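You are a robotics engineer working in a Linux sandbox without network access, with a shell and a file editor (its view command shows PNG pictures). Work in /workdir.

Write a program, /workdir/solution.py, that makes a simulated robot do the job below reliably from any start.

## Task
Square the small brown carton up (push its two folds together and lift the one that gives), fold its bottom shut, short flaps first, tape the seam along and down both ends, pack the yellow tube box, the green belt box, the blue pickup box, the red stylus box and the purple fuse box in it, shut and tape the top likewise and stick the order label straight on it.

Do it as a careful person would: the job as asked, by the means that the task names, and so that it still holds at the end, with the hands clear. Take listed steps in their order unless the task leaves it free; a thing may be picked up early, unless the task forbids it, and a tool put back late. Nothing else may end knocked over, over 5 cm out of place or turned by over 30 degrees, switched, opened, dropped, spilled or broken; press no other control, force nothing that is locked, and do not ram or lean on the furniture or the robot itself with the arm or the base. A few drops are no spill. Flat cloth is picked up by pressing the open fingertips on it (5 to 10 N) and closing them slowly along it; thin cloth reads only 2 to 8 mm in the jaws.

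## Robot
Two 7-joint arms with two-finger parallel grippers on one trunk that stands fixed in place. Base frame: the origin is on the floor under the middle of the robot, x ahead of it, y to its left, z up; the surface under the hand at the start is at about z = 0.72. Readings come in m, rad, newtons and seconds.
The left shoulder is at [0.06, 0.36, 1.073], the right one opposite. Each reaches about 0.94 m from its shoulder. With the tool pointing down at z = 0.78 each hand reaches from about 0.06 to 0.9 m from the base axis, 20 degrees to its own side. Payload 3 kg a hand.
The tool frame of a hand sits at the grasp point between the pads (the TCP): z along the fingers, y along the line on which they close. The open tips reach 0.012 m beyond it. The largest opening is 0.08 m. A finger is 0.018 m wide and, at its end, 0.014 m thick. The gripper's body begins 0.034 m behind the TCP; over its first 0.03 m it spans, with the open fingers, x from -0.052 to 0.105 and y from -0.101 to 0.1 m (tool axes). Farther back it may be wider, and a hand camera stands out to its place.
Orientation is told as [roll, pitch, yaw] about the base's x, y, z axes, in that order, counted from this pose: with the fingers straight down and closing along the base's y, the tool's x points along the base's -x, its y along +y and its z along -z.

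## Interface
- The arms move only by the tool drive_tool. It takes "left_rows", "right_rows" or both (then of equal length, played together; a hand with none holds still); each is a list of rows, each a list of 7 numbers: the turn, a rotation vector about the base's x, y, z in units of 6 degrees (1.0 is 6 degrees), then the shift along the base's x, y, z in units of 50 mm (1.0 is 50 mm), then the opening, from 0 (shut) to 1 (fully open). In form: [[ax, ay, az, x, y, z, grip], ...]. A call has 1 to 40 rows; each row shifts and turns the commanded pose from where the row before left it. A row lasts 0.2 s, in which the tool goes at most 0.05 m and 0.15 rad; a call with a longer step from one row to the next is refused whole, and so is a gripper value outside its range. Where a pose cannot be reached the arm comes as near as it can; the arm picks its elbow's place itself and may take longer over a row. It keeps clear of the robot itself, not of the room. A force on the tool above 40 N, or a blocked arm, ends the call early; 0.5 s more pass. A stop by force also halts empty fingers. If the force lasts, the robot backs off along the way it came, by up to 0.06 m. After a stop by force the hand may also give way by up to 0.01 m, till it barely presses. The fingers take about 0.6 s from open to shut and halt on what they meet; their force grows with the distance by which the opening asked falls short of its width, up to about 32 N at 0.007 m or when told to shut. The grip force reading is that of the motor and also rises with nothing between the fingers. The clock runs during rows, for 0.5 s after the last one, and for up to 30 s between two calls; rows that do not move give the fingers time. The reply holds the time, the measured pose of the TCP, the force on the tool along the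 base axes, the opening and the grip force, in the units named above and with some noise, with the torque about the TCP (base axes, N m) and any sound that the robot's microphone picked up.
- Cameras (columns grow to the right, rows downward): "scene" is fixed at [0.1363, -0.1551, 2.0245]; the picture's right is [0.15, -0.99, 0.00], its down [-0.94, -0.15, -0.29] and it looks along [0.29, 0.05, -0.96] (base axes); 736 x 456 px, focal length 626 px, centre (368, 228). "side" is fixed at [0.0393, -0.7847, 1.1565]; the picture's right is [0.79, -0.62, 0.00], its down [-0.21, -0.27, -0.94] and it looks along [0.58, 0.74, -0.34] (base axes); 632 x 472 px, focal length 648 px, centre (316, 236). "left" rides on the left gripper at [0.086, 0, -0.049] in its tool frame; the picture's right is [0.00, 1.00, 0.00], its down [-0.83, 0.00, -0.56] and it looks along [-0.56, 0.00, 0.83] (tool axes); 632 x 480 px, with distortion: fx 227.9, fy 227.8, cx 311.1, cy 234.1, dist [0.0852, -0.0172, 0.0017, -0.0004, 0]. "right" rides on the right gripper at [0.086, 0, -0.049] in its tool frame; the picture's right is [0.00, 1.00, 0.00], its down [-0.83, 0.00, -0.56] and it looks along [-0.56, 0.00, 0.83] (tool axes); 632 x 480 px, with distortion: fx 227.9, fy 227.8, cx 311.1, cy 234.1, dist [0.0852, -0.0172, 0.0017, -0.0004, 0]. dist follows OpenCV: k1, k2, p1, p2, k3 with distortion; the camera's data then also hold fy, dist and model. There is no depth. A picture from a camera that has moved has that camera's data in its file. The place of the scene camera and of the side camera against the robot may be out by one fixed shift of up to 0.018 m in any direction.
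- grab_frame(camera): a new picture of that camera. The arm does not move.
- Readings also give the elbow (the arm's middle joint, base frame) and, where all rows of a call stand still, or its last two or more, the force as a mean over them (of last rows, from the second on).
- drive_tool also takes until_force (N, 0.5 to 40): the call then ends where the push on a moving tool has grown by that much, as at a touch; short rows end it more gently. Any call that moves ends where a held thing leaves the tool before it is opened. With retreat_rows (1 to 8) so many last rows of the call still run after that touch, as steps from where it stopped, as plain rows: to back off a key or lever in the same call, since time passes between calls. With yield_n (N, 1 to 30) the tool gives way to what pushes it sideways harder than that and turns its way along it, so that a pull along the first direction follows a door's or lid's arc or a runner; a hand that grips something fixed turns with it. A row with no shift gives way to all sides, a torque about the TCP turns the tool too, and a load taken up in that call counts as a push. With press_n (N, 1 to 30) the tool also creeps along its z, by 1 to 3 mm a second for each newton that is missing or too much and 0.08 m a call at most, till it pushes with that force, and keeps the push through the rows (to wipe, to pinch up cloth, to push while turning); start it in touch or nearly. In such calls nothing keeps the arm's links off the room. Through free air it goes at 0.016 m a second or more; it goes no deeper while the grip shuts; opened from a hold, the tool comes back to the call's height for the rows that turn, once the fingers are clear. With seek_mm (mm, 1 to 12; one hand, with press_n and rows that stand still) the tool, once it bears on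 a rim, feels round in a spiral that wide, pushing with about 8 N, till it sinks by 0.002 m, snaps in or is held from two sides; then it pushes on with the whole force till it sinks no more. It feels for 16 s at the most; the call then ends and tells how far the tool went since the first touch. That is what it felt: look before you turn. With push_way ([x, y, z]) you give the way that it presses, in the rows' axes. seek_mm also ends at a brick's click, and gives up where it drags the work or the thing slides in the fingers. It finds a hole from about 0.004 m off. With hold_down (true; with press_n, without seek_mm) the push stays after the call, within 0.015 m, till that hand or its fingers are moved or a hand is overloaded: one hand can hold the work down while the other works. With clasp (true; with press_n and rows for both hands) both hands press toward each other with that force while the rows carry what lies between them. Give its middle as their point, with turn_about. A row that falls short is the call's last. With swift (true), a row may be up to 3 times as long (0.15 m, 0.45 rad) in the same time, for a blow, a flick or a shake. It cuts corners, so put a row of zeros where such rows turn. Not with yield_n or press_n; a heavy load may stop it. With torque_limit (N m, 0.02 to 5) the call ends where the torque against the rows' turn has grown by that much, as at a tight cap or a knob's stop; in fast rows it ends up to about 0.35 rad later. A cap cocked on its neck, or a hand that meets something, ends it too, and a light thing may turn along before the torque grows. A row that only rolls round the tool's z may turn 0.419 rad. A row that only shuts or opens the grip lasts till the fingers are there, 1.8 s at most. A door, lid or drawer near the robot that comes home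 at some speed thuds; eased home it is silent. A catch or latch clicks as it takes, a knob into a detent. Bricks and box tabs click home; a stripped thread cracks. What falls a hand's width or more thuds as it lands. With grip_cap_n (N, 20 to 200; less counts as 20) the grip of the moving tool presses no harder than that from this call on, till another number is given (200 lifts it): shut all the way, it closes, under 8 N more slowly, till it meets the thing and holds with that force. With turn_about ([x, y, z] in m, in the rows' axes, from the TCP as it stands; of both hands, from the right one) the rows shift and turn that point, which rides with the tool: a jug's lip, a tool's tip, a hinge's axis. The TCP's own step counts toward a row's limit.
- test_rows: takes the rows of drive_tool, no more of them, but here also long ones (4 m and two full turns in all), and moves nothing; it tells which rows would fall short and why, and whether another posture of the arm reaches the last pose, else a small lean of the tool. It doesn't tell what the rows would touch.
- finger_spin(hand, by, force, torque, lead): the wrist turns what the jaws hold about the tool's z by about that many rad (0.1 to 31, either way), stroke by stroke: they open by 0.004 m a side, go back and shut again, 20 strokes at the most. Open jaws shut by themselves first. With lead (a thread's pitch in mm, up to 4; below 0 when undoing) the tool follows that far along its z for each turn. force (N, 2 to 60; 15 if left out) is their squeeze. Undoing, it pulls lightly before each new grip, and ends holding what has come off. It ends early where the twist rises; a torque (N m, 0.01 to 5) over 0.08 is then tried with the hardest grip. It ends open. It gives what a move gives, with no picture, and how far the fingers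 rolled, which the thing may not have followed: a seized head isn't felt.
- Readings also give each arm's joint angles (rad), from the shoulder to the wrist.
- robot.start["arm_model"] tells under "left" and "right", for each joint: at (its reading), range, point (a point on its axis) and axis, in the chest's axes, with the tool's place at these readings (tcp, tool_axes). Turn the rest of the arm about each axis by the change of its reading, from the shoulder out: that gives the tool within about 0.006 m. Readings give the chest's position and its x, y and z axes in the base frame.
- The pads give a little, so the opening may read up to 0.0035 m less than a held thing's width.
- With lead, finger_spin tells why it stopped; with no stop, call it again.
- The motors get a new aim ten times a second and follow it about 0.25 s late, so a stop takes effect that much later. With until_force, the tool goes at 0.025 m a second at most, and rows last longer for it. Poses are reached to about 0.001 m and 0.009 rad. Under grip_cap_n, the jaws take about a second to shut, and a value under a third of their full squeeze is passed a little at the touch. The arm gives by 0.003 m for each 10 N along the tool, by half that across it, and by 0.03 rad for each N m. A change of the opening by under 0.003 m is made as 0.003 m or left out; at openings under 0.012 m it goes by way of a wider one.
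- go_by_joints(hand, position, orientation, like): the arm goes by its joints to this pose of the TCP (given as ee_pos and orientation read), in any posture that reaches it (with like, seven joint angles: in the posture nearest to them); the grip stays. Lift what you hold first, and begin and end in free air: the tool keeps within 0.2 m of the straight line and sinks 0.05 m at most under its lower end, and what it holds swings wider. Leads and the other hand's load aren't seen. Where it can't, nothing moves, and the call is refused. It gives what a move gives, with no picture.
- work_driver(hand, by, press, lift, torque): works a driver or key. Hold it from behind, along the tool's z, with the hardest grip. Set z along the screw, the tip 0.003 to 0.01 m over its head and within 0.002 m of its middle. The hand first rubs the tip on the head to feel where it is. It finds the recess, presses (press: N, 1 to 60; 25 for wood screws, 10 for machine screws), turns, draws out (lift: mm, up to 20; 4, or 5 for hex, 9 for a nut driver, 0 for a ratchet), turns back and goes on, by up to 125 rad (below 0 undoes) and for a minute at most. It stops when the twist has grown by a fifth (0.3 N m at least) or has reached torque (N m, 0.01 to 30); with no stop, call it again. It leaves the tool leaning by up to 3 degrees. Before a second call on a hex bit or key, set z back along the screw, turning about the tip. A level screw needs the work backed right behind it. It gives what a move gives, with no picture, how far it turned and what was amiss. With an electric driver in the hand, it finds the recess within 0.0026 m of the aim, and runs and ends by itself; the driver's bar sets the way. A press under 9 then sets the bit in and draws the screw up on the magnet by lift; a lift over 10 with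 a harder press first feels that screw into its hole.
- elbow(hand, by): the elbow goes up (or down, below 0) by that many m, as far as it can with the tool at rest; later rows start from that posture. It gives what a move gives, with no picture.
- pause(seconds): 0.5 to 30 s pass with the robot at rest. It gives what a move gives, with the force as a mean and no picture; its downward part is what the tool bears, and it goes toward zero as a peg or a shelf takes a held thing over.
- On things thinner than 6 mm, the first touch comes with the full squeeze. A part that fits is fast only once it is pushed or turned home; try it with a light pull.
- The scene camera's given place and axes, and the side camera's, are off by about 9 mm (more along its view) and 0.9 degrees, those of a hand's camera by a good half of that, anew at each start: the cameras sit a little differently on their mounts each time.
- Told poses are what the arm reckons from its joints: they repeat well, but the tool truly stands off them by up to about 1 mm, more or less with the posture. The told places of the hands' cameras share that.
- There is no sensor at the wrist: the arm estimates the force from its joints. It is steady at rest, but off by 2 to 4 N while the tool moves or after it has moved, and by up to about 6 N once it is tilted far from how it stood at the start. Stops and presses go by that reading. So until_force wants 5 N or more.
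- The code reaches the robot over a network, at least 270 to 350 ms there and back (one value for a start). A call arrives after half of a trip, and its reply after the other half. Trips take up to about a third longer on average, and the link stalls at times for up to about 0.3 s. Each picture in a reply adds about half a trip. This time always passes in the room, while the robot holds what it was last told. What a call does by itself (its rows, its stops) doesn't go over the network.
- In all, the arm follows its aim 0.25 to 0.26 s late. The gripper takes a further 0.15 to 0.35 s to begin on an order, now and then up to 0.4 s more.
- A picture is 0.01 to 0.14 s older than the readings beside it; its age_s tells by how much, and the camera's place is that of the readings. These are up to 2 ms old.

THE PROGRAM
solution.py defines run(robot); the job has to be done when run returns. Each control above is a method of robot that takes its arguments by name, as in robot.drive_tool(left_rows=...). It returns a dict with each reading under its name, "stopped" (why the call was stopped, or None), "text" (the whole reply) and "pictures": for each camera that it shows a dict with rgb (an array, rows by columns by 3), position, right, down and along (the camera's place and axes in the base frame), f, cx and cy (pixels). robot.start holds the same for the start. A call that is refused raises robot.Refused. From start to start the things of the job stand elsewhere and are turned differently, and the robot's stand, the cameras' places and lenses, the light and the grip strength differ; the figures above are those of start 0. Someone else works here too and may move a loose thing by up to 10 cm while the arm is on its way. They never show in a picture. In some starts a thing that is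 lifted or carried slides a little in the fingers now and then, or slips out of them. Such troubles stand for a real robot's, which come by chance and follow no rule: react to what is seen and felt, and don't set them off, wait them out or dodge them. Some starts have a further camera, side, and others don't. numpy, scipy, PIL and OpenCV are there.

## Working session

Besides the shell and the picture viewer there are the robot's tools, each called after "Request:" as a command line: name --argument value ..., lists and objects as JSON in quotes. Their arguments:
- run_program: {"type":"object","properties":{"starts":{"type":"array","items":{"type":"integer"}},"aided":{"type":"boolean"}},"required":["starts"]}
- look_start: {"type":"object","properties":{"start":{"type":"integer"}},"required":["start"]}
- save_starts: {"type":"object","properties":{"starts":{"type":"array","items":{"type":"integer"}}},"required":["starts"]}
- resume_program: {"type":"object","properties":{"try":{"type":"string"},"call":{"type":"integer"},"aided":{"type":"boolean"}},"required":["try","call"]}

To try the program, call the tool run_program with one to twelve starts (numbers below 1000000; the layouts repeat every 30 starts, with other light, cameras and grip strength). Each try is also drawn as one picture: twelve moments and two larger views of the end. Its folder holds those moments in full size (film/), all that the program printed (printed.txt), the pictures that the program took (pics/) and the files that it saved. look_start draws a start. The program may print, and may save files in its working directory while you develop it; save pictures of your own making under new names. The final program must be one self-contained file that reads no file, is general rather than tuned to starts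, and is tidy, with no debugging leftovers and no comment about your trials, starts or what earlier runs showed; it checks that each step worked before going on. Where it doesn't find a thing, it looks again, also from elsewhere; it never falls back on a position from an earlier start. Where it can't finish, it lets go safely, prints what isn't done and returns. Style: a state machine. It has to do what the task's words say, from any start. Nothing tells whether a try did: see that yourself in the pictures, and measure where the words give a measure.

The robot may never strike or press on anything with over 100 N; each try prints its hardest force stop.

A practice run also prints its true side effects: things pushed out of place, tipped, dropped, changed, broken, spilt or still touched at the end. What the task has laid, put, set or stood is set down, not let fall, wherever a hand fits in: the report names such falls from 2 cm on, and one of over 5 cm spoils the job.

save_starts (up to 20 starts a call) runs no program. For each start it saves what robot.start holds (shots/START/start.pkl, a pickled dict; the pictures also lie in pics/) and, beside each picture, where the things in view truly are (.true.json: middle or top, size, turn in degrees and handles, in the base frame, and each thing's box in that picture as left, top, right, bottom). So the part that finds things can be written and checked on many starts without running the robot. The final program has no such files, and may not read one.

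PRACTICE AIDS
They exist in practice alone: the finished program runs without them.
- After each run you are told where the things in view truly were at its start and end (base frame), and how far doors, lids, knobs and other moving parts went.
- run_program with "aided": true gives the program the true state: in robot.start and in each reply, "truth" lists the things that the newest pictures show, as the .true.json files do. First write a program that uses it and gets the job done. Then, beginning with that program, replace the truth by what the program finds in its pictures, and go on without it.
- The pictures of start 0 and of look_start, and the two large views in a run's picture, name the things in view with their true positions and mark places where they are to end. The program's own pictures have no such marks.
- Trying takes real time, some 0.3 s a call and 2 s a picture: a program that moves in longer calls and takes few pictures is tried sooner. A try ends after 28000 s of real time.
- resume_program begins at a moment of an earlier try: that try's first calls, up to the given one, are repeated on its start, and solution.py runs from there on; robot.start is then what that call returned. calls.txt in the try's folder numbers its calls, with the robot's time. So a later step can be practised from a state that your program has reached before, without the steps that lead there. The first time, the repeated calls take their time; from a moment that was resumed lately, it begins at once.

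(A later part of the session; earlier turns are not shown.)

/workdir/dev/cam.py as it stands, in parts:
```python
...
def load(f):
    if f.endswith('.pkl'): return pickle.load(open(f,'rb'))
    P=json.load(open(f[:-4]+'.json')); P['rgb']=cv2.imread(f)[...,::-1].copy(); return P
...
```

```bash
cd /workdir; grep -n "^\[" runs/090_start2017/log.txt | tail -16; awk '/^\[31\]/,/^\[33\]/' runs/090_start2017/log.txt | cut -c1-300; grep " label " runs/090_start2017/joints.txt | head -12
```

```text
291:[23] assess t=450 upright 0.399 -0.008 y121.7 s-4 [  1   0 -83 -81]
296:[24] fold_short t=456 upright 0.399 -0.009 y122.9 s-2 [  1  -1 -86 -81]
303:[25] assess t=476 upright 0.399 -0.009 y122.9 s-2 [ 62  62 -86 -81]
308:[26] fold_long t=480 upright 0.399 -0.010 y123.2 s-3 [ 58  58 -85 -81]
321:[27] inspect_flaps t=508 upright 0.399 -0.010 y123.2 s-3 [90 90 90 90]
327:[28] tape t=512 upright 0.392 -0.008 y126.0 s-3 [90 90 86 91]
372:[29] inspect_tape t=589 upright 0.392 -0.008 y126.0 s-3 [90 90 86 91]
381:[30] stow_gun t=602 upright 0.394 -0.009 y126.5 s-1 [84 85 92 93]
385:[31] label t=606 upright 0.394 -0.009 y126.5 s-1 [84 85 92 93]
401:[32] assess t=637 upright 0.394 -0.009 y126.5 s-1 [84 85 92 93]
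406:[33] label t=645 upright 0.391 -0.012 y126.8 s-2 [90 86 74 81]
419:[34] assess t=662 upright 0.391 -0.012 y126.8 s-2 [90 86 74 81]
424:[35] label t=672 upright 0.390 -0.011 y126.0 s-4 [90 87 76 80]
437:[36] assess t=689 upright 0.390 -0.011 y126.0 s-4 [90 87 76 80]
442:[37] label t=698 upright 0.390 -0.011 y125.8 s-4 [90 87 76 77]
455:[38] assess t=715 upright 0.390 -0.011 y125.8 s-4 [90 87 76 77]
[31] label t=606 upright 0.394 -0.009 y126.5 s-1 [84 85 92 93]
  #235 t610 drive r[0.435,-0.2602,0.9704]F[0,-1,0]w0.08  C[0.436,-0.062,0.775]y-144t90 btf90 bw93 ftf90 ltf90 lw87 rw87
  #235 ~ re[0.6,0.3,0.4][-0.1,-0.0,0.2] G0
  see find_label [1.0] 0s [519.6, -261.4, 805.0]
  #237 t615 drive r[0.4788,-0.2615,0.8156]F[1,1,-1]w0.0317  C[0.436,-0.062,0.775]y-144t90 btf90 bw93 fbf90 ftf90 rtf90
  #237 ~ re[-0.1,-0.6,0.4][0.2,0.0,0.1] G0
  #238 t622 drive r[0.4872,-0.2617,0.8423]F[2,0,-1]w0.0005  C[0.436,-0.062,0.775]y-144t90 btf90 bw93 fbf90 ftf90 rtf90
  #238 ~ re[0.3,-0.8,1.1][0.2,0.0,0.1] G25
  #239 t626 drive l[0.4054,0.1058,0.905]F[2,1,2]w0.0 r[0.3646,0.0133,0.9012]F[2,0,-1]w0.0005  C[0.436,-0.062,0.775]y-144t90 bbf90 btf90 bw93 ftf90 ltf90 lw87 rtf90 rw87
  #239 ~ le[0.3,0.7,0.0][-0.0,0.2,-0.2] re[-0.2,-0.8,0.3][0.3,0.0,-0.1] G25
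  #240 t630 drive l[0.3953,0.0375,0.8355]F[2,2,0]w0.0007 r[0.3443,-0.0022,0.8466]F[2,0,-2]w0.0005 stopped in row 19 (left hand): the force on the tool passed its limit at 40 N (the readings are from after the stop); the commanded pose is now the measured one C[0.436,-0.062,0.775]y-144t90 bbf90 btf90
  TROUBLE stopped in row 19 (left hand): the force on the tool passed its limit at 40 N (the readings are from after the stop); the commanded pose is now the measured one
  #241 t633 drive l[0.3992,0.0665,1.0595]F[2,1,0]w0.011  C[0.436,-0.062,0.775]y-144t90 bbf90 btf90 bw93 ftf90 ltf90 rbf90 rtf90 rw87
  #241 ~ le[-0.5,0.7,-0.5][0.1,0.1,0.0] G25
  #242 t637 drive r[0.3183,-0.0215,1.0596]F[3,0,-3]w0.0103  C[0.433,-0.063,0.775]y-143t90 btf90 bw93 ftf90 ltf90 lw87 rbf90 rtf90 rw87
  #242 ~ re[-0.1,-0.0,-0.4][-0.0,0.0,0.0] G0
[32] assess t=637 upright 0.394 -0.009 y126.5 s-1 [84 85 92 93]
  #243 t639 drive l[0.3049,0.1111,1.0196]F[1,0,1]w0.08 r[0.4833,-0.1305,1.0197]F[2,1,-2]w0.08  C[0.433,-0.063,0.775]y-143t90 btf90 bw93 ftf90 ltf90 lw87 rtf90 rw87
  #243 ~ le[0.4,-0.2,-0.4][-0.1,-0.1,0.3] re[0.3,-0.7,-0.3][-0.0,0.2,0.1] G0
  #244 t645 go_by r[0.4833,-0.1305,1.0203]F[0,0,-1]w0.08  C[0.433,-0.063,0.775]y-143t90 btf90 bw93 ftf90 ltf90 lw87 rtf90 rw87
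  see find_carton [0.61] 1s ('upright', 'upright', [2.1, -2.0], [-0.2, 0.4], [90, 86, 74, 81], [90, 90, 90, 90])
[33] label t=645 upright 0.391 -0.012 y126.8 s-2 [90 86 74 81]
235 label [0.71, -0.76, 0.09, 3.0, 0.21, 0.57, -0.31] [0.3, -0.33, -0.04, 2.71, -0.02, 0.76, -1.3] [-0.07, 0.46, 1.36] [0.04, -0.37, 1.4]
237 label [0.71, -0.76, 0.09, 3.0, 0.21, 0.57, -0.31] [2.08, -0.55, -2.02, 2.66, -2.49, 0.64, 0.69] [-0.07, 0.46, 1.36] [0.22, -0.5, 1.32]
238 label [0.71, -0.76, 0.09, 3.0, 0.21, 0.57, -0.31] [2.02, -0.45, -1.94, 2.64, -2.42, 0.54, 0.68] [-0.07, 0.46, 1.36] [0.2, -0.48, 1.34]
239 label [1.9, -0.37, -1.41, 2.72, 0.68, 0.35, -1.88] [1.49, 0.13, -0.66, 2.43, -2.49, 0.1, 1.13] [0.17, 0.43, 1.37] [0.12, -0.26, 1.38]
240 label [2.62, -0.58, -1.96, 2.62, 0.69, 0.05, -1.89] [1.44, 0.23, -0.53, 2.48, -2.72, 0.22, 1.46] [0.27, 0.4, 1.32] [0.12, -0.23, 1.37]
241 label [1.36, -0.53, -0.77, 2.63, 0.3, 0.65, -1.32] [1.44, 0.23, -0.53, 2.48, -2.72, 0.22, 1.46] [0.09, 0.48, 1.37] [0.12, -0.23, 1.37]
242 label [1.36, -0.53, -0.78, 2.62, 0.3, 0.65, -1.33] [1.32, -0.61, -0.49, 2.82, -1.22, 0.41, -0.34] [0.09, 0.48, 1.38] [0.07, -0.49, 1.37]
247 label [0.79, -0.75, -0.0, 3.0, 0.09, 0.55, -0.22] [-1.82, 0.67, 2.05, 2.67, -0.73, 0.96, -0.77] [-0.05, 0.47, 1.36] [0.09, -0.54, 1.34]
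248 label [0.78, -0.75, -0.0, 3.0, 0.09, 0.55, -0.22] [0.61, -0.35, -0.36, 2.71, -0.18, 0.77, -1.18] [-0.05, 0.47, 1.36] [0.05, -0.4, 1.4]
250 label [0.78, -0.75, -0.0, 3.0, 0.09, 0.55, -0.22] [0.42, -0.1, -0.2, 2.6, -0.03, 0.65, 0.25] [-0.05, 0.47, 1.36] [0.11, -0.35, 1.39]
252 label [0.78, -0.75, -0.0, 3.0, 0.09, 0.55, -0.22] [0.42, -0.1, -0.2, 2.6, -0.03, 0.65, 0.25] [-0.05, 0.47, 1.36] [0.11, -0.35, 1.39]
253 label [0.78, -0.75, -0.0, 3.0, 0.09, 0.55, -0.22] [0.4, -0.33, -0.17, 2.45, -0.06, 1.02, 0.27] [-0.05, 0.47, 1.36] [0.04, -0.38, 1.4]
```

```bash
cd /workdir; for r in runs/08[0-9]_* runs/090_*; do [ -f $r/joints.txt ] || continue; l=$(grep "^\[.*\] label" $r/log.txt | head -1 | cut -d' ' -f4-7); [ -z "$l" ] && continue; echo "$r $l"; grep " label " $r/joints.txt | head -9 | python3 -c "
import sys,re,ast
for line in sys.stdin:
    a=[ast.literal_eval(x) for x in re.findall(r'\[[^\]]*\]',line)]
    print('   ',line.split()[0],a[0],a[1])" | sed -n '4,6p' ; done 2>/dev/null | awk '/^runs/{x=$3; p=(x<0.47)} p' | head -90
```

```text
runs/081_start85 upright 0.399 -0.006 y125.8
    282 [0.73, -0.74, 0.04, 2.99, 0.18, 0.56, -0.33] [1.75, -0.74, -1.91, 2.69, -2.55, 0.68, 0.44]
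    283 [0.73, -0.74, 0.04, 2.99, 0.18, 0.56, -0.33] [1.75, -0.73, -1.9, 2.68, -2.52, 0.66, 0.42]
    286 [0.73, -0.74, 0.04, 2.99, 0.18, 0.56, -0.33] [1.75, -0.72, -1.9, 2.68, -2.5, 0.65, 0.42]
runs/082_start19 upright 0.459 0.031 y120.3
    233 [1.21, 0.17, -0.89, 2.43, 1.05, 0.89, -2.31] [1.39, 0.34, -0.65, 2.19, -2.18, -0.0, 0.92]
    234 [1.21, 0.41, -0.72, 2.36, 1.37, 0.87, -2.43] [1.2, 0.38, -0.38, 2.23, -2.42, 0.14, 1.19]
    235 [1.21, 0.41, -0.72, 2.37, 1.38, 0.87, -2.43] [0.82, -0.11, -0.53, 2.43, -2.44, -0.18, 0.65]
runs/082_start63 upright 0.399 0.004 y126.2
    255 [1.84, -0.33, -1.38, 2.72, 0.7, 0.39, -1.92] [1.47, 0.17, -0.64, 2.38, -2.44, 0.09, 1.11]
    256 [2.59, -0.56, -1.96, 2.62, 0.73, 0.08, -1.94] [1.4, 0.26, -0.49, 2.43, -2.65, 0.21, 1.4]
    257 [2.59, -0.56, -1.96, 2.62, 0.73, 0.08, -1.94] [0.96, -0.27, -0.72, 2.56, -2.51, -0.18, 0.55]
runs/082_start78 upright 0.451 -0.122 y119.9
    264 [0.72, 0.25, -0.09, 2.26, 1.05, 0.68, -2.06] [2.0, -0.86, -1.62, 2.71, -2.21, 0.69, 0.04]
    265 [0.8, 0.47, -0.02, 2.13, 1.23, 0.56, -2.13] [2.08, -0.92, -1.8, 2.74, -2.44, 0.75, 0.16]
    266 [0.8, 0.47, -0.02, 2.13, 1.23, 0.56, -2.13] [0.59, -0.23, -0.85, 2.66, -1.94, -0.34, -0.34]
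runs/082_start80 upright 0.453 0.024 y119.3
    310 [1.2, 0.16, -0.86, 2.44, 1.04, 0.87, -2.31] [0.27, 0.26, 0.5, 2.32, -1.98, 0.27, 0.54]
    311 [1.22, 0.39, -0.7, 2.37, 1.36, 0.85, -2.43] [0.27, 0.36, 0.53, 2.35, -2.2, 0.39, 0.76]
    312 [1.22, 0.39, -0.7, 2.37, 1.36, 0.85, -2.43] [0.77, -0.13, -0.39, 2.4, -2.88, -0.17, 1.18]
runs/082_start85 upright 0.398 -0.020 y127.1
    229 [0.78, -0.71, 0.02, 2.97, 0.12, 0.53, -0.22] [1.73, -0.68, -1.86, 2.67, -2.46, 0.61, 0.4]
    230 [1.99, -0.43, -1.49, 2.72, 0.53, 0.3, -1.74] [1.51, 0.13, -0.69, 2.42, -2.59, 0.08, 1.22]
    231 [2.64, -0.61, -1.99, 2.61, 0.52, 0.02, -1.73] [1.44, 0.23, -0.54, 2.48, -2.81, 0.22, 1.53]
runs/088_start2000 upright 0.456 0.033 y118.8
    237 [1.4, 0.24, -1.1, 2.42, 1.1, 0.97, -2.36] [0.26, 0.28, 0.52, 2.3, -1.92, 0.29, 0.48]
    238 [1.36, 0.47, -0.88, 2.36, 1.42, 0.96, -2.47] [0.26, 0.39, 0.55, 2.33, -2.16, 0.39, 0.71]
    239 [1.36, 0.47, -0.88, 2.36, 1.42, 0.96, -2.47] [0.58, -0.11, -0.19, 2.39, -2.78, -0.18, 1.12]
runs/088_start2003 upright 0.400 -0.018 y125.4
    240 [1.98, -0.65, -1.63, 2.72, -0.16, 0.29, -1.29] [1.33, 0.11, -0.53, 2.44, -2.43, 0.12, 1.05]
    241 [2.56, -0.69, -2.05, 2.62, -0.13, 0.03, -1.26] [1.33, 0.21, -0.45, 2.49, -2.67, 0.24, 1.39]
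    242 [2.56, -0.7, -2.05, 2.62, -0.13, 0.02, -1.26] [0.91, -0.3, -0.74, 2.58, -2.5, -0.18, 0.49]
runs/088_start2005 upright 0.377 0.008 y126.1
    336 [0.77, -0.12, -0.26, 2.73, 1.12, 0.6, -2.2] [1.35, 0.12, -0.49, 2.45, -2.28, 0.13, 0.93]
    337 [0.86, 0.19, -0.14, 2.57, 1.53, 0.53, -2.43] [1.34, 0.22, -0.41, 2.47, -2.55, 0.23, 1.3]
    338 [0.86, 0.19, -0.14, 2.57, 1.53, 0.53, -2.43] [0.79, -0.3, -0.54, 2.62, -2.48, -0.18, 0.55]
runs/089_start2005 upright 0.403 -0.020 y125.8
    312 [2.01, -0.62, -1.63, 2.71, -0.09, 0.27, -1.33] [1.39, 0.12, -0.59, 2.43, -2.5, 0.1, 1.12]
    313 [2.59, -0.68, -2.06, 2.61, -0.06, 0.02, -1.3] [1.35, 0.22, -0.48, 2.48, -2.74, 0.23, 1.45]
    314 [2.59, -0.68, -2.06, 2.61, -0.06, 0.02, -1.3] [0.97, -0.3, -0.82, 2.58, -2.49, -0.18, 0.45]
runs/090_start2007 upright 0.457 0.028 y119.6
    322 [1.23, 0.18, -0.91, 2.43, 1.05, 0.9, -2.31] [-0.17, 0.39, 0.96, 2.34, -1.97, 0.43, 0.4]
    323 [1.2, 0.4, -0.7, 2.36, 1.37, 0.87, -2.44] [-0.13, 0.51, 0.92, 2.38, -2.18, 0.55, 0.58]
    324 [1.2, 0.4, -0.7, 2.36, 1.37, 0.87, -2.44] [0.8, -0.11, -0.42, 2.39, -2.85, -0.17, 1.15]
runs/090_start2017 upright 0.394 -0.009 y126.5
    239 [1.9, -0.37, -1.41, 2.72, 0.68, 0.35, -1.88] [1.49, 0.13, -0.66, 2.43, -2.49, 0.1, 1.13]
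    240 [2.62, -0.58, -1.96, 2.62, 0.69, 0.05, -1.89] [1.44, 0.23, -0.53, 2.48, -2.72, 0.22, 1.46]
    241 [1.36, -0.53, -0.77, 2.63, 0.3, 0.65, -1.32] [1.44, 0.23, -0.53, 2.48, -2.72, 0.22, 1.46]
```

```bash
cd /workdir; python3 - <<'E'
import pickle
s=pickle.load(open('shots/0/start.pkl','rb'))
m=s['arm_model']
for h in ('left',):
    for k,v in m[h].items(): print(k,v)
E
cat tools/fk.py | head -40
```

```text
at [0.21066, 0.14713, 0.12881, 1.95337, -0.02234, 1.04144, 0.34976]
range [[-2.86234, 2.86234], [-1.72788, 1.72788], [-2.86234, 2.86234], [0.10472, 3.03687], [-2.86234, 2.86234], [-0.57596, 3.12414], [-3.64774, 2.07694]]
point [[0.06, 0.36, 0.0], [0.06, 0.36, 0.0], [0.1053, 0.3503, 0.3126], [0.1822, 0.323, 0.3006], [0.5335, 0.1971, 0.1782], [0.5335, 0.1971, 0.1782], [0.6163, 0.167, 0.0713]]
axis [[0.0, 0.0, -1.0], [0.2091, 0.9779, 0.0], [-0.1433, 0.0306, -0.9892], [0.3316, 0.9432, -0.0188], [-0.8115, 0.2953, 0.5042], [0.3422, 0.9396, 0.0005], [-0.001, -0.0002, 1.0]]
slides [False, False, False, False, False, False, False]
tcp [0.6164, 0.167, -0.0287]
tool_axes [[-1.0, -0.0004, -0.001], [-0.0004, 1.0, 0.0002], [0.001, 0.0002, -1.0]]
import pickle, numpy as np
from scipy.spatial.transform import Rotation as Ro
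M=pickle.load(open('/workdir/shots/0/start.pkl','rb'))['arm_model']
def fk(hand,q):
    m=M[hand]; P=np.array(m['point']+[m['tcp']],float); A=np.array(m['axis'],float); T=np.array(m['tool_axes'],float)
    for k in range(7):
        R=Ro.from_rotvec(A[k]*(q[k]-m['at'][k])).as_matrix(); P[k+1:]=(P[k+1:]-P[k])@R.T+P[k]; A[k+1:]=A[k+1:]@R.T; T=T@R.T
    return P+[0,0,1.0731],A,T
def leaflet(p,bx):
    n=np.array([-np.cos(np.radians(35)),0,np.sin(np.radians(35))]); return (p-[bx+0.273,0,0.853])@n
if __name__=='__main__':
    for q in ([2.7, -1.52, -1.88, 1.58, 0.2, 1.12, -1.79],[2.64, -1.52, -1.69, 1.64, 0.11, 1.03, -1.59]):
        P,A,T=fk('right',q); print(P.round(3),A.round(2),leaflet(P,0.46).round(3),sep='\n')
        w=P[7]-T[2]*0.207; print('j7',w.round(3),leaflet(w,0.46))
```

```bash
cd /workdir; cat src/30_eyes.py
```

```text
# ---------------------------------------------------------------------------------------- eyes

MOUNT_SPREAD = [0.004, 0.004, 0.008, 0.007, 0.007, 0.007]


def hand_blocks(pose, opening):
    """The parts of a hand, a little too large."""
    hand = Block(pose.p, pose.R)
    return ([hand.part((0, side * (opening / 2 + 0.015), -0.011), (0.022, 0.034, 0.05))
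             for side in (1, -1)]
            + [hand.part((0, 0, -0.085), (0.056, 0.21, 0.104)),
               hand.part((0.093, 0, -0.06), (0.04, 0.04, 0.04)),
               hand.part((0, 0, -0.2), (0.1, 0.1, 0.14))])


def card_mask(view):
    return np.minimum(ramp(view.warm, 0.03, 0.21), ramp(view.yellow, 0.07, 0.3))


def table_mask(view):
    return ramp(view.yellow - view.warm, 0.12, 0.32) * (view.warm < 0)


def colour_mask(view, colour):
    hue, tolerance, least = colour
    off = np.abs(wrap(np.degrees(np.arctan2(view.yellow, view.warm)) - hue))
    mask = (ramp(np.hypot(view.warm, view.yellow), 0.72 * least, 1.28 * least)
            * ramp(off, tolerance + 4, tolerance - 4))
    chroma = np.ptp(np.exp([view.light + view.warm, view.light, view.light - view.yellow]), axis=0)
    peak = cv2.dilate(chroma * mask, np.ones((5, 5)))
    return mask * ramp(chroma / (peak + 1), 0.4, 0.6)       # without the blur round bright patches


def level_frame(x, y, yaw, z=BOARD_TOP):
    return Block(vec(x, y, z), rot(Z, yaw))


def plan(views, masks, middle, half, z, pitch):
    """A map of masks on a level plane, rows along x: their sum and how many views show each cell."""
    xs, ys = (np.arange(-h, h + pitch / 2, pitch) for h in half)
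    points = np.stack(np.broadcast_arrays(middle[0] + xs[:, None], middle[1] + ys, z), -1)
    shown = [view.shows(points) for view in views]
    total = sum(sample(mask, view.project(points)) * seen
                for view, mask, seen in zip(views, masks, shown))
    return points, total, sum(shown)


def dense_places(views, masks, middle, half, z, window, least):
    """The places on a level plane around which the masks are strong, the strongest first."""
    points, total, count = plan(views, masks, middle, half, z, 0.004)
    density = cv2.blur((total / np.maximum(count, 1)).astype(np.float32),
                       tuple(round(side / 0.004) for side in window[::-1]))
    places = []
    while density.max() > least and len(places) < 4:
        places.append(points.reshape(-1, 3)[density.argmax()])
        density[np.linalg.norm(points - places[-1], axis=-1) < 0.08] = 0
    return places


def colour_cast(views, board):
    """The tint that the grey board has in one camera's views."""
    spots = np.array([board.point(x, y, 0) for x in np.linspace(-0.15, 0.15, 30)
                      for y in np.linspace(-0.37, 0.37, 70)])
    tints = np.hstack([[sample(channel, view.project(spots[view.shows(spots)]))
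                        for channel in (view.warm, view.yellow)] for view in views]).T
    cast = np.zeros(2)
    for limit in (0.22, 0.12, 0.08):
        grey = np.linalg.norm(tints - cast, axis=1) < limit
        cast = np.median(tints[grey], axis=0) if grey.any() else cast
    return cast


def region(view, block):
    """A mask of the part of a picture that a block would fill."""
    outline = cv2.convexHull(np.clip(view.project(block.corners()), -999, 9999).astype(np.int32))
    return cv2.fillConvexPoly(np.zeros(view.light.shape, np.uint8), outline, 1)


def hull_of(mask, more=0.0):
    """The filled hull of a mask's larger patches and of what adjoins them in another, or None."""
    count, patches = cv2.connectedComponents((np.maximum(mask, more) > 0.4).astype(np.uint8))
    weights = np.bincount(patches.ravel(), (mask > 0.8).ravel(), count)
    if weights.max() < 15:
        return None
    pixels = cv2.findNonZero((weights > 0.03 * weights.max())[patches].astype(np.uint8))
    hull = cv2.fillConvexPoly(np.zeros(mask.shape, np.uint8), cv2.convexHull(pixels), 1)
    return cv2.GaussianBlur(hull.astype(np.float32), (0, 0), 0.6)


def box_hulls(views, colour, space):
    """Three readings of a box's outline within a space, each a list of views with their hulls.

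    The first goes by its plain colour, the second adds faint traces of that, the third glare.
    """
    readings = [], [], []
    for view in views:
        if view.shows(space.p[None])[0]:
            inside = region(view, space)
            light, *ground = (np.median(c[inside > 0]) for c in (view.light, view.warm, view.yellow))
            plain = colour_mask(view, colour) * inside
            faint = colour_mask(view.corrected(cast=vec(*ground)), (colour[0], colour[1] + 10, 0.2)) * inside
            glare = inside * (view.light > light + 0.3) * (1 - card_mask(view))
            hulls = hull_of(plain), hull_of(np.maximum(plain, faint)), hull_of(plain, glare)
            for reading, hull in zip(readings, hulls):
                reading += [(view, hull)] * (hulls[0] is not None and hull is not None)
    return readings


def coverage(view, mask, points):
    """How much more of a mask than of its background lies within the hull of some points."""
    hull = cv2.convexHull(np.clip(view.project(points), -999, 9999).astype(np.float32) / 4)
    small = mask[::4, ::4]
    inside = cv2.fillConvexPoly(np.zeros(small.shape, np.uint8), hull.round().astype(np.int32), 1)
    return (small[inside > 0] - 0.5).sum()


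def flap_evidence(views, masks, carton):
    """How well the pictures show the edges of the flaps in work, and card between those edges."""
    panels = carton.panels()
    flaps, walls = panels[1::3], panels[::3]
    grid = np.array(list(itertools.product(np.linspace(-0.42, 0.42, 10), [0], (-0.1, 0.15, 0.4))))
    faces = np.vstack([flap.p + (grid * flap.size) @ flap.R.T for flap in flaps])
    level = np.repeat(np.abs(carton.flaps) > FOLDED, len(grid))
    evidence = 0.0
    for view, mask in zip(views, masks):
        _, pixels, normals = contours(view, flaps, walls, free=False)
        spots = pixels[:, None] + normals[:, None] * np.arange(-3, 4)[:, None]
        profiles = np.array([sample(c, spots) for c in (view.light, view.warm, view.yellow)])
        jumps = np.abs(profiles[..., 2:] - profiles[..., :-2]).sum(axis=0).max(axis=-1)
        evidence += (ramp(jumps, 0.06, 0.25) * sample(mask, spots[:, 0]) - 0.6).sum()
        shown = view.shows(faces + unit(view.p - carton.middle) * 0.008, flaps + walls)
        pixels = view.project(faces[shown])
        light = sample(view.light, pixels)
        dark = level[shown] * ramp(light.max(initial=0) - light, 0.9, 1.4)
        evidence += (sample(mask, pixels) - 1 - dark).sum()
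    return evidence


def fit_carton(views, masks, guess, reaches):
    """The support for the carton that fits best near a guess, and that carton."""
    def carton(n):
        return Carton(guess.posture, *n[:4], tuple(n[4:]))

    def scene(n):
        panels = carton(n).panels()
        return [(view, mask, panels) for view, mask in zip(views, masks)]

    spread = [10] + [0.1] * 4 if guess.posture == "lying" else [1.5] + [4] * 4
    numbers, support = fit(scene, [guess.x, guess.y, guess.yaw, guess.skew, *guess.flaps],
                           [0.02, 0.02, 8] + spread, reaches)
    return support, carton(numbers)


def with_flaps_seen(views, masks, carton):
    """The carton with each flap at the angle that the pictures bear out best."""
    flaps = list(carton.flaps)
    for k in (2, 3, 0, 1):
        if k < 2 and min(flaps[2:]) > FOLDED:       # hidden under the long flaps
            flaps[k] = 90
            continue

        def evidence(angle):
            turned = replace(carton, flaps=(*flaps[:k], angle, *flaps[k + 1:]))
            return flap_evidence(views, masks, turned) - min(10, abs(angle - flaps[k]) / 3)

        flaps[k] = max(range(-102 if k >= 2 else -30, 91, 4), key=evidence)
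    return replace(carton, flaps=tuple(flaps))


def measure_carton(views, masks, guess, flaps_known=False):
    _, carton = fit_carton(views, masks, guess, (30, 20, 12, 8, 5, 3))
    if carton.posture in ("inverted", "upright") and not flaps_known:
        carton = with_flaps_seen(views, masks, carton)
    return fit_carton(views, masks, carton, (6, 4, 3, 2))


def carton_guesses(views, masks, expected, board):
    """For each way that the carton may lie, the place on the board where it covers most card."""
    kinds = [Carton("lying", 0, 0, 0, skew) for skew in (88, 60, 30, 0)]
    kinds += [expected if posture == expected.posture else Carton(posture, 0, 0, 100)
              for posture in ("inverted", "on end", "upright")]
    places = [board.point(x, y, 0) * vec(1, 1, 0)
              for x in np.arange(-0.15, 0.16, 0.03) for y in np.arange(-0.24, 0.31, 0.03)]
    for kind in kinds:
        guesses = []
        for yaw in kind.yaw + np.arange(-90, 90, 15):
            shape = replace(kind, x=0, y=0, yaw=yaw)
            points = np.vstack([panel.corners() for panel in shape.panels()])
            guesses += [(sum(coverage(view, mask, points + place) for view, mask in zip(views, masks)),
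                         replace(shape, x=place[0], y=place[1])) for place in places]
        yield max(guesses, key=FIRST)[1]


def fit_box(hulls, guess, floor, tilt):
    """The support for the best box near a guess with its lowest corner on a floor, and that box."""
    def box(n):
        R = turn(n[2:]) @ guess.R
        height = (np.hypot(R[2], 0.02) - 0.02 * (1 - R[2] ** 2)) @ guess.size / 2
        return Block(vec(n[0], n[1], floor + height), R, guess.size)

    numbers, support = fit(lambda n: [(view, hull, [box(n)]) for view, hull in hulls],
                           [*guess.p[:2], 0, 0, 0], [0.02, 0.02, tilt, tilt, 0.6],
                           (16, 12, 8, 6, 4, 3, 2, 2))
    return support, box(numbers)


def measure_box(hulls, size, board):
    """The support for the box that fills some hulls, level or tilted, and that box."""
    view, hull = max(hulls, key=lambda pair: pair[1].sum())
    place = view.ground(np.argwhere(hull > 0.5).mean(axis=0)[::-1], BOARD_TOP + size[2] / 2)
    off_board = replace(furniture(board)[0], size=BOARD_SIZE + Z).distance(place)
    floors = [BOARD_TOP] * int(off_board < 0.015) + [TABLE_TOP] * int(off_board > -0.015)
    support, level = max((fit_box(hulls, Block(place, rot(Z, yaw), size), floor, 1e-4)
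                          for yaw in range(0, 180, 30) for floor in floors), key=FIRST)
    tilted_support, tilted = max(
        (fit_box(hulls, replace(level, R=rot(azimuth(angle), 16) @ level.R), floors[-1], 0.25)
         for angle in range(0, 360, 90)), key=FIRST)
    likely = -0.015 < off_board < 0.06 and tilted.R[2, 2] > 0.93    # a little, over the board's edge
    return max((support, level), (tilted_support - (0.03 if likely else 0.25), tilted), key=FIRST)


def fit_gun(views, guess, spread, reaches):
    """The support for the best gun near a guess, and that gun; the spread is in its own axes."""
    def gun(n):
        return Block(guess.point(*n[:3]), guess.R @ turn(n[3:]))

    masks = [colour_mask(view, RED) for view in views]
    numbers, support = fit(lambda n: [(view, mask, gun_parts(gun(n)))
                                      for view, mask in zip(views, masks)],
                           np.zeros(6), spread, reaches)
    return support, gun(numbers)


def fit_label(views, guess):
    """The white label that lies near a guess, or None."""
    hulls = []
    for view in views:
        inside = region(view, guess.part((0, 0, 0), (0.13, 0.1, 0.01))) > 0
        if inside.any():
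            white = (ramp(view.light - np.percentile(view.light[inside], 90), -0.32, -0.12)
                     * ramp(np.hypot(view.warm, view.yellow), 0.3, 0.2))
            hulls += [(view, hull) for hull in [hull_of(white * inside)] if hull is not None]

    def label(n):
        return replace(guess, p=guess.p + vec(*n[:2], 0), R=rot(Z, n[2]) @ guess.R)

    if not hulls:
        return None
    numbers, support = fit(lambda n: [(view, hull, [label(n)]) for view, hull in hulls],
                           np.zeros(3), [0.02, 0.02, 15])
    return label(numbers) if support > 0.5 else None


def tape_contrast(view, carton, near, up):
    """How much the middle of the carton differs from both its sides at a place along the seam."""
    lefts = np.add.outer((-0.043, 0, 0.043), np.linspace(-0.012, 0.012, 25))
    points = carton.point(0, near, up) + lefts[..., None] * azimuth(carton.yaw - carton.skew)
    if not view.shows(points + unit(view.p - points[1, 12]) * 0.01, carton.panels()).all():
        return 0.0
    shades = np.array([np.median(sample(channel, view.project(points)), axis=1)
                       for channel in (view.warm, view.yellow / 2, view.light / 4)])
    return np.linalg.norm(shades @ vec(-0.5, 1, -0.5))


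class Eyes:
    """Finds things with the two hand cameras."""

    def __init__(self, arms):
        self.arms = arms
        self.mounts = {hand: np.zeros(6) for hand in HANDS}
        self.casts = {hand: np.zeros(2) for hand in HANDS}

    def look(self, *hands):
        screens = [block for hand in HANDS
                   for block in hand_blocks(self.arms.pose(hand), self.arms.width(hand))]
        views = []
        for hand in hands:
            picture = self.arms.robot.grab_frame(camera=hand)["pictures"][hand]
            smooth = cv2.GaussianBlur(np.asarray(picture["rgb"], np.float32), (0, 0), 0.7)
            red, green, blue = cv2.split(np.log(smooth + 4))
            lens = np.array([[picture["f"], 0, picture["cx"]],
                             [0, picture.get("fy", picture["f"]), picture["cy"]], [0, 0, 1]])
            axes = frame(vec(*picture["along"]), vec(*picture["right"]))
            view = View(hand, vec(*picture["position"]), axes, lens,
                        vec(*picture.get("dist", [0] * 5)), green, red - green, green - blue, screens)
            views.append(view.corrected(self.mounts[hand], self.casts[hand]))
        return views

    def find_board(self, views):
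        """Roughly: the board is a patch that is not green, with green table all round it."""
        masks = [table_mask(view) for view in views]
        points, total, count = plan(views, masks, (0.55, -0.1), (0.5, 0.8), BOARD_TOP, 0.005)
        green = np.where(count > 0, total / np.maximum(count, 1) - 0.5, 0).astype(np.float32)
        cells = np.stack(np.meshgrid(np.arange(-60, 61), np.arange(-95, 96), [0], indexing="ij"), -1)
        best, board = 0.25, None
        for yaw in range(-24, 25, 2):
            gap = Block(np.zeros(3), rot(Z, yaw), BOARD_SIZE + Z).distance(cells[:, :, 0] * 0.005)
            kernel = (np.sign(gap) * (np.abs(gap) < 0.02)).astype(np.float32)
            match = cv2.filter2D(green, -1, 2 * kernel / np.abs(kernel).sum(),
                                 borderType=cv2.BORDER_CONSTANT)
            if match.max() > best:
                best = match.max()
                board = level_frame(*points.reshape(-1, 3)[match.argmax(), :2], yaw)
        return board

    def calibrate(self, views, board):
        """Find the cameras' errors, the board and the flat carton, so that all views agree.

        Returns the corrected views, the board and the carton.
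        """
        casts = {hand: colour_cast([view for view in views if view.hand == hand], board)
                 for hand in HANDS}
        views = [view.corrected(cast=casts[view.hand]) for view in views]
        boards, cards = [1 - table_mask(view) for view in views], [card_mask(view) for view in views]
        places = dense_places(views, cards, board.p, (0.3, 0.4), BOARD_TOP + 0.007, (0.22, 0.335), 0.5)
        if not places:
            raise Trouble("the carton is not in sight")

        def remounted(n):
            return [view.corrected(n[:6] if view.hand == "left" else n[6:12]) for view in views]

        def scene(n):
            slab, panels = furniture(level_frame(*n[12:15]))[:1], Carton("lying", *n[15:], 88).panels()
            return ([(view, mask, slab) for view, mask in zip(remounted(n), boards)]
                    + [(view, mask, panels) for view, mask in zip(remounted(n), cards)])

        yaw = bearing(board.R[:, 0])
        n, support = fit(scene, [0] * 12 + [*board.p[:2], yaw, *places[0][:2], yaw],
                         MOUNT_SPREAD * 2 + [0.02, 0.02, 3] * 2, (14, 10, 6, 4, 3, 2, 2))
        if support < 0.5:
            raise Trouble("the views do not agree on the board and the carton")
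        for hand, mount in zip(HANDS, (n[:6], n[6:12])):
            self.mounts[hand] += mount
            self.casts[hand] += casts[hand]
        return remounted(n), level_frame(*n[12:15]), Carton("lying", *n[15:], 88)

    def find_carton(self, views, expected, board, flaps_known=False):
        masks = [card_mask(view) for view in views]
        fits = [measure_carton(views, masks, expected, flaps_known)]
        if fits[0][0] < 0.5:
            for guess in carton_guesses(views, masks, expected, board):
                support, carton = measure_carton(views, masks, guess)
                fits.append((support - 0.1 * (carton.posture != expected.posture), carton))
        support, carton = max(fits, key=FIRST)
        return carton if support > 0.4 else None

    def find_box(self, views, name, board, expected=None):
        """A box, with its z axis upward and its other axes as near as can be to the expected."""
        item = ITEMS[name]
        masks = [colour_mask(view, item.colour) for view in views]
        places = dense_places(views, masks, board.point(0.03, 0.19, 0), (0.27, 0.4),
                              BOARD_TOP + 0.015, (0.044, 0.044), 0.04)
        side = 1.6 * max(item.size) + 0.03
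        best, box = 0.35, None
        for place in places:
            readings = box_hulls(views, item.colour, Block(place, np.eye(3), vec(side, side, 0.05)))
            for face, (k, hulls) in itertools.product(range(3), enumerate(readings)):
                doubt = 0.12 * (face > 0) + 0.025 * k       # boxes mostly lie on their usual face
                if hulls and best + doubt < 0.92:
                    support, found = measure_box(hulls, np.roll(item.size, face), board)
                    if support - doubt > best:
                        best, box = support - doubt, found
        if box is None or expected is None:
            return box
        turns = [Block(box.p, box.R @ rot(Z, 90 * k), box.size[[k % 2, 1 - k % 2, 2]]) for k in range(4)]
        return min(turns, key=lambda other: np.abs(other.corners() - expected.corners()).sum())

    def find_gun(self, views, board):
        """The frame of the tape gun, if it lies with its hub upward."""
        masks = [colour_mask(view, RED) for view in views]
        top = BOARD_TOP + GUN_HEIGHT + HUB[2]
        fits = []
        for hub in dense_places(views, masks, board.point(0, -0.2, 0), (0.25, 0.4), top,
                                (0.052, 0.052), 0.6):
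            def redness(gun):
                points = np.array([gun.point(x, 0, -0.005) for x in np.linspace(0, 0.12, 12)])
                return sum(sample(mask, view.project(points)).sum() for view, mask in zip(views, masks))

            guess = max((Block(hub - rot(Z, yaw) @ HUB, rot(Z, yaw)) for yaw in range(0, 360, 3)),
                        key=redness)
            reaches = (16, 10, 6, 4, 3, 2, 2)
            fits.append(fit_gun(views, guess, [0.01, 0.01, 1e-4, 1e-4, 1e-4, 0.1], reaches))
            support, gun = fit_gun(views, guess, [0.01, 0.01, 0.01, 0.15, 0.15, 0.1], reaches)
            fits.append((support - 0.15, gun))
        support, gun = max(fits, key=FIRST, default=(0, None))
        return gun if support > 0.65 else None

    def find_gun_slide(self):
        """How far the gun has slid in the right hand, told by the inner edge of its roll."""
        hand = self.arms.pose("right")
        view = replace(self.look("right")[0], screens=[])

        def scene(slide):
            core = Disc(hand.p + hand.R @ (ROLL_CORE + slide), hand.R, vec(0.0762, 0.0762, 0))
            return [(view, -view.light, [core])]

        slide, support = fit(scene, np.zeros(3), [0.01, 0.002, 0.004], (60, 40, 24, 16, 10, 6, 4, 3))
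        return slide * vec(1, 0, 1) if support > 0.5 else None

    def find_label(self, views, board):
        return fit_label(views, board.part((0.063, -0.208, 0.075), LABEL_SIZE))

    def shows_inside(self, views, carton, name):
        """Whether a box's colour shows within the carton."""
        bottom = Block(carton.point(0, 0, -0.05), rot(Z, carton.yaw), vec(0.11, 0.19, 0.05))
        return any(cv2.erode(colour_mask(view, ITEMS[name].colour) * region(view, bottom),
                             np.ones((3, 3))).sum() > 10 for view in views)

    def taped(self, views, carton):
        """Whether tape shows all along the seam and, without a gap, well down both ends."""
        def contrast(near, up):
            return max(tape_contrast(view, carton, near, up) for view in views)

        ends = (-LENGTH / 2 - CARD, LENGTH / 2 + CARD)
        return (all(contrast(near, 0.002) > 0.045 for near in (-0.075, -0.025, 0.025, 0.075))
                and all(0.045 < contrast(end, -0.012) < 2 * contrast(end, up)
                        for end in ends for up in (-0.025, -0.032)))

    def labelled(self, views, carton):
        """Whether the label lies on the carton's top, in line with its edges."""
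        R = rot(Z, carton.yaw - 90)
        label = fit_label(views, Block(carton.point(0.036, 0, 0.003), R, LABEL_SIZE))
        return label is not None and abs(wrap(bearing(label.R[:, 0]) - carton.yaw, 90)) < 8
```

```bash
cd /workdir; awk '/^\[27\]/,/^\[32\]/' runs/090_start2013/log.txt | cut -c1-260 | grep -v "~" | head -60; cat runs/090_start2013/printed.txt; grep "raise_flaps" runs/090_start2013/joints.txt | head -8
```

```text
[27] assess t=495 upright 0.400 -0.007 y124.1 s-3 [  2   0 -83 -81]
  #178 t497 drive l[0.3159,0.1166,1.0194]F[3,1,1]w0.0801 r[0.4844,-0.1303,1.0199]F[0,-1,-1]w0.0797  C[0.442,-0.062,0.777]y-146t91 btf-84 bw92 ftf-83 ltf0 lw88 rtf0 rw88
  see find_carton [0.74] 1s ('upright', 'upright', [0.6, -1.8], [-0.1, 0.5], [0, 0, -88, -80], [0, 0, -84, -83])
[28] pack t=497 upright 0.402 -0.008 y123.9 s-2 [  0   0 -88 -80]
  #181 t502 drive r[0.5404,-0.2164,1.0201]F[-1,1,0]w0.0797  C[0.442,-0.062,0.777]y-146t91 btf-84 bw92 ftf-83 ltf0 lw88 rtf0 rw88
  #182 t505 drive l[0.4431,0.0193,0.9799]F[1,0,0]w0.0801  C[0.442,-0.062,0.777]y-146t91 btf-84 bw92 fbf89 ftf-83 lbf90 ltf0 lw88 rtf0
  see shows_inside [] 0s False
  #184 t509 drive l[0.4303,-0.0493,0.9764]F[2,1,-1]w0.0801  C[0.442,-0.062,0.777]y-146t91 btf-84 bw92 fbf89 ftf-83 ltf0 lw88 rtf0 rw88
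  see shows_inside [] 0s False
  #186 t512 drive l[0.3988,0.2297,1.031]F[2,1,0]w0.0801  C[0.442,-0.062,0.777]y-146t91 btf-84 bw92 ftf-83 ltf0 lw88 rtf0
  see find_box [1.0] 0s ('green ', [47.6, 14.2, 74.1], 'yaw-24', 'tilt0', 'h0.022', [0.2, -0.0, 0.0], -23.0, 0)
[29] raise_flaps t=512 upright 0.402 -0.008 y123.9 s-2 [  0   0 -88 -80]
  #188 t523 drive r[0.3339,-0.0903,0.869]F[0,0,1]w0.0032  C[0.44,-0.064,0.777]y-146t91 bbf89 btf-84 bw92 fbf89 ftf-83 rbf90 rtf-0 rw88
  #189 t526 drive l[0.3197,0.1666,0.9514]F[3,0,0]w0.0  left hand out of reach, approached as far as the arm can: row 5 (row 5: joint 4 at its end (1 is at the shoulder); short by 0.006 m and 0.035 rad) C[0.44,-0.066,0.777]y-146t91 bbf89 btf-84 bw92 fbf89 ftf-8
  TROUBLE a pose was out of reach
  #190 t527 drive r[0.3336,-0.0913,0.8688]F[-1,0,0]w0.0032 stopped in row 2 (right hand): the force on the tool changed by as much as was asked; the commanded pose now lies on the row's line, as far along as the tool got C[0.44,-0.065,0.777]y-146t91 bbf89 btf-
  #191 t530 drive l[0.319,0.1669,1.0604]F[3,0,0]w0.01  C[0.44,-0.065,0.777]y-146t91 bbf89 btf-84 bw92 fbf89 ftf-83 rbf90 rtf0 rw88
  #192 t533 drive r[0.3326,-0.0913,1.06]F[-1,1,-1]w0.0133  C[0.44,-0.065,0.777]y-146t91 btf-84 bw92 fbf89 ftf-83 ltf0 rbf90 rtf0 rw88
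[30] assess t=533 upright 0.402 -0.008 y123.9 s-2 [  0   0 -88 -80]
  #193 t535 drive l[0.3182,0.1164,1.0209]F[2,1,0]w0.0801 r[0.4857,-0.132,1.0211]F[0,0,-2]w0.0801  C[0.44,-0.065,0.777]y-146t91 btf-84 bw92 ftf-83 ltf0 lw88 rtf0 rw88
  #194 t537 go_by l[0.3175,0.1166,1.0199]F[1,2,1]w0.0801  C[0.44,-0.065,0.777]y-146t91 btf-84 bw92 ftf-83 ltf0 lw88 rtf0 rw88
  see find_carton [0.74] 1s ('upright', 'upright', [1.2, -1.4], [-0.6, 0.5], [0, 0, -88, -80], [0, 0, -84, -83])
[31] pack t=537 upright 0.400 -0.011 y123.4 s-2 [  0   0 -88 -80]
  #197 t542 drive r[0.5382,-0.2189,1.0188]F[-2,2,1]w0.0801  C[0.44,-0.065,0.777]y-146t91 btf-84 bw92 ftf-83 ltf0 lw88 rtf0 rw88
[32] raise_flaps t=542 upright 0.400 -0.011 y123.4 s-2 [  0   0 -88 -80]
In 'clear': stopped in row 5 (left hand): the held thing left the tool; the commanded pose is now the measured one
The tape is not complete; laying another strip.
In 'pack': stopped in row 10 (left hand): the held thing left the tool; the commanded pose is now the measured one
In 'raise_flaps': a pose was out of reach
In 'raise_flaps': a pose was out of reach
In 'raise_flaps': a pose was out of reach
In 'raise_flaps': a pose was out of reach
Giving up: 'raise_flaps' did not succeed.
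Not done: pack the boxes; fold its top shut; tape its top; stick the label on.
188 raise_flaps [0.3, -0.53, 0.07, 2.7, 0.04, 0.97, 0.34] [0.37, -0.06, 0.42, 2.78, 0.05, 0.42, -1.46] [-0.03, 0.38, 1.39] [0.1, -0.31, 1.39]
189 raise_flaps [-0.24, -1.23, 1.18, 3.03, 1.48, 1.06, -0.84] [0.37, -0.06, 0.42, 2.78, 0.05, 0.42, -1.46] [-0.2, 0.22, 1.21] [0.1, -0.31, 1.39]
190 raise_flaps [-0.24, -1.23, 1.18, 3.03, 1.48, 1.06, -0.84] [0.37, -0.06, 0.42, 2.78, 0.05, 0.42, -1.46] [-0.2, 0.22, 1.21] [0.1, -0.31, 1.39]
191 raise_flaps [-0.28, -1.36, 0.82, 2.91, 1.09, 1.29, -0.73] [0.37, -0.06, 0.42, 2.78, 0.05, 0.42, -1.46] [-0.21, 0.22, 1.19] [0.1, -0.31, 1.39]
192 raise_flaps [-0.28, -1.36, 0.82, 2.91, 1.09, 1.29, -0.73] [0.44, -0.52, 0.31, 2.6, 0.18, 1.05, -1.57] [-0.21, 0.22, 1.19] [-0.03, -0.38, 1.39]
198 raise_flaps [0.46, -0.75, 0.35, 2.95, 0.55, 0.63, -0.62] [0.41, -0.06, 0.38, 2.78, 0.05, 0.43, -1.45] [-0.09, 0.4, 1.36] [0.1, -0.31, 1.39]
199 raise_flaps [-0.01, -1.1, 1.08, 3.03, 1.5, 0.9, -1.14] [0.41, -0.06, 0.38, 2.78, 0.05, 0.43, -1.45] [-0.2, 0.28, 1.25] [0.1, -0.31, 1.39]
200 raise_flaps [-0.01, -1.1, 1.08, 3.03, 1.5, 0.9, -1.14] [0.41, -0.06, 0.38, 2.78, 0.05, 0.43, -1.45] [-0.2, 0.28, 1.25] [0.1, -0.31, 1.39]
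```

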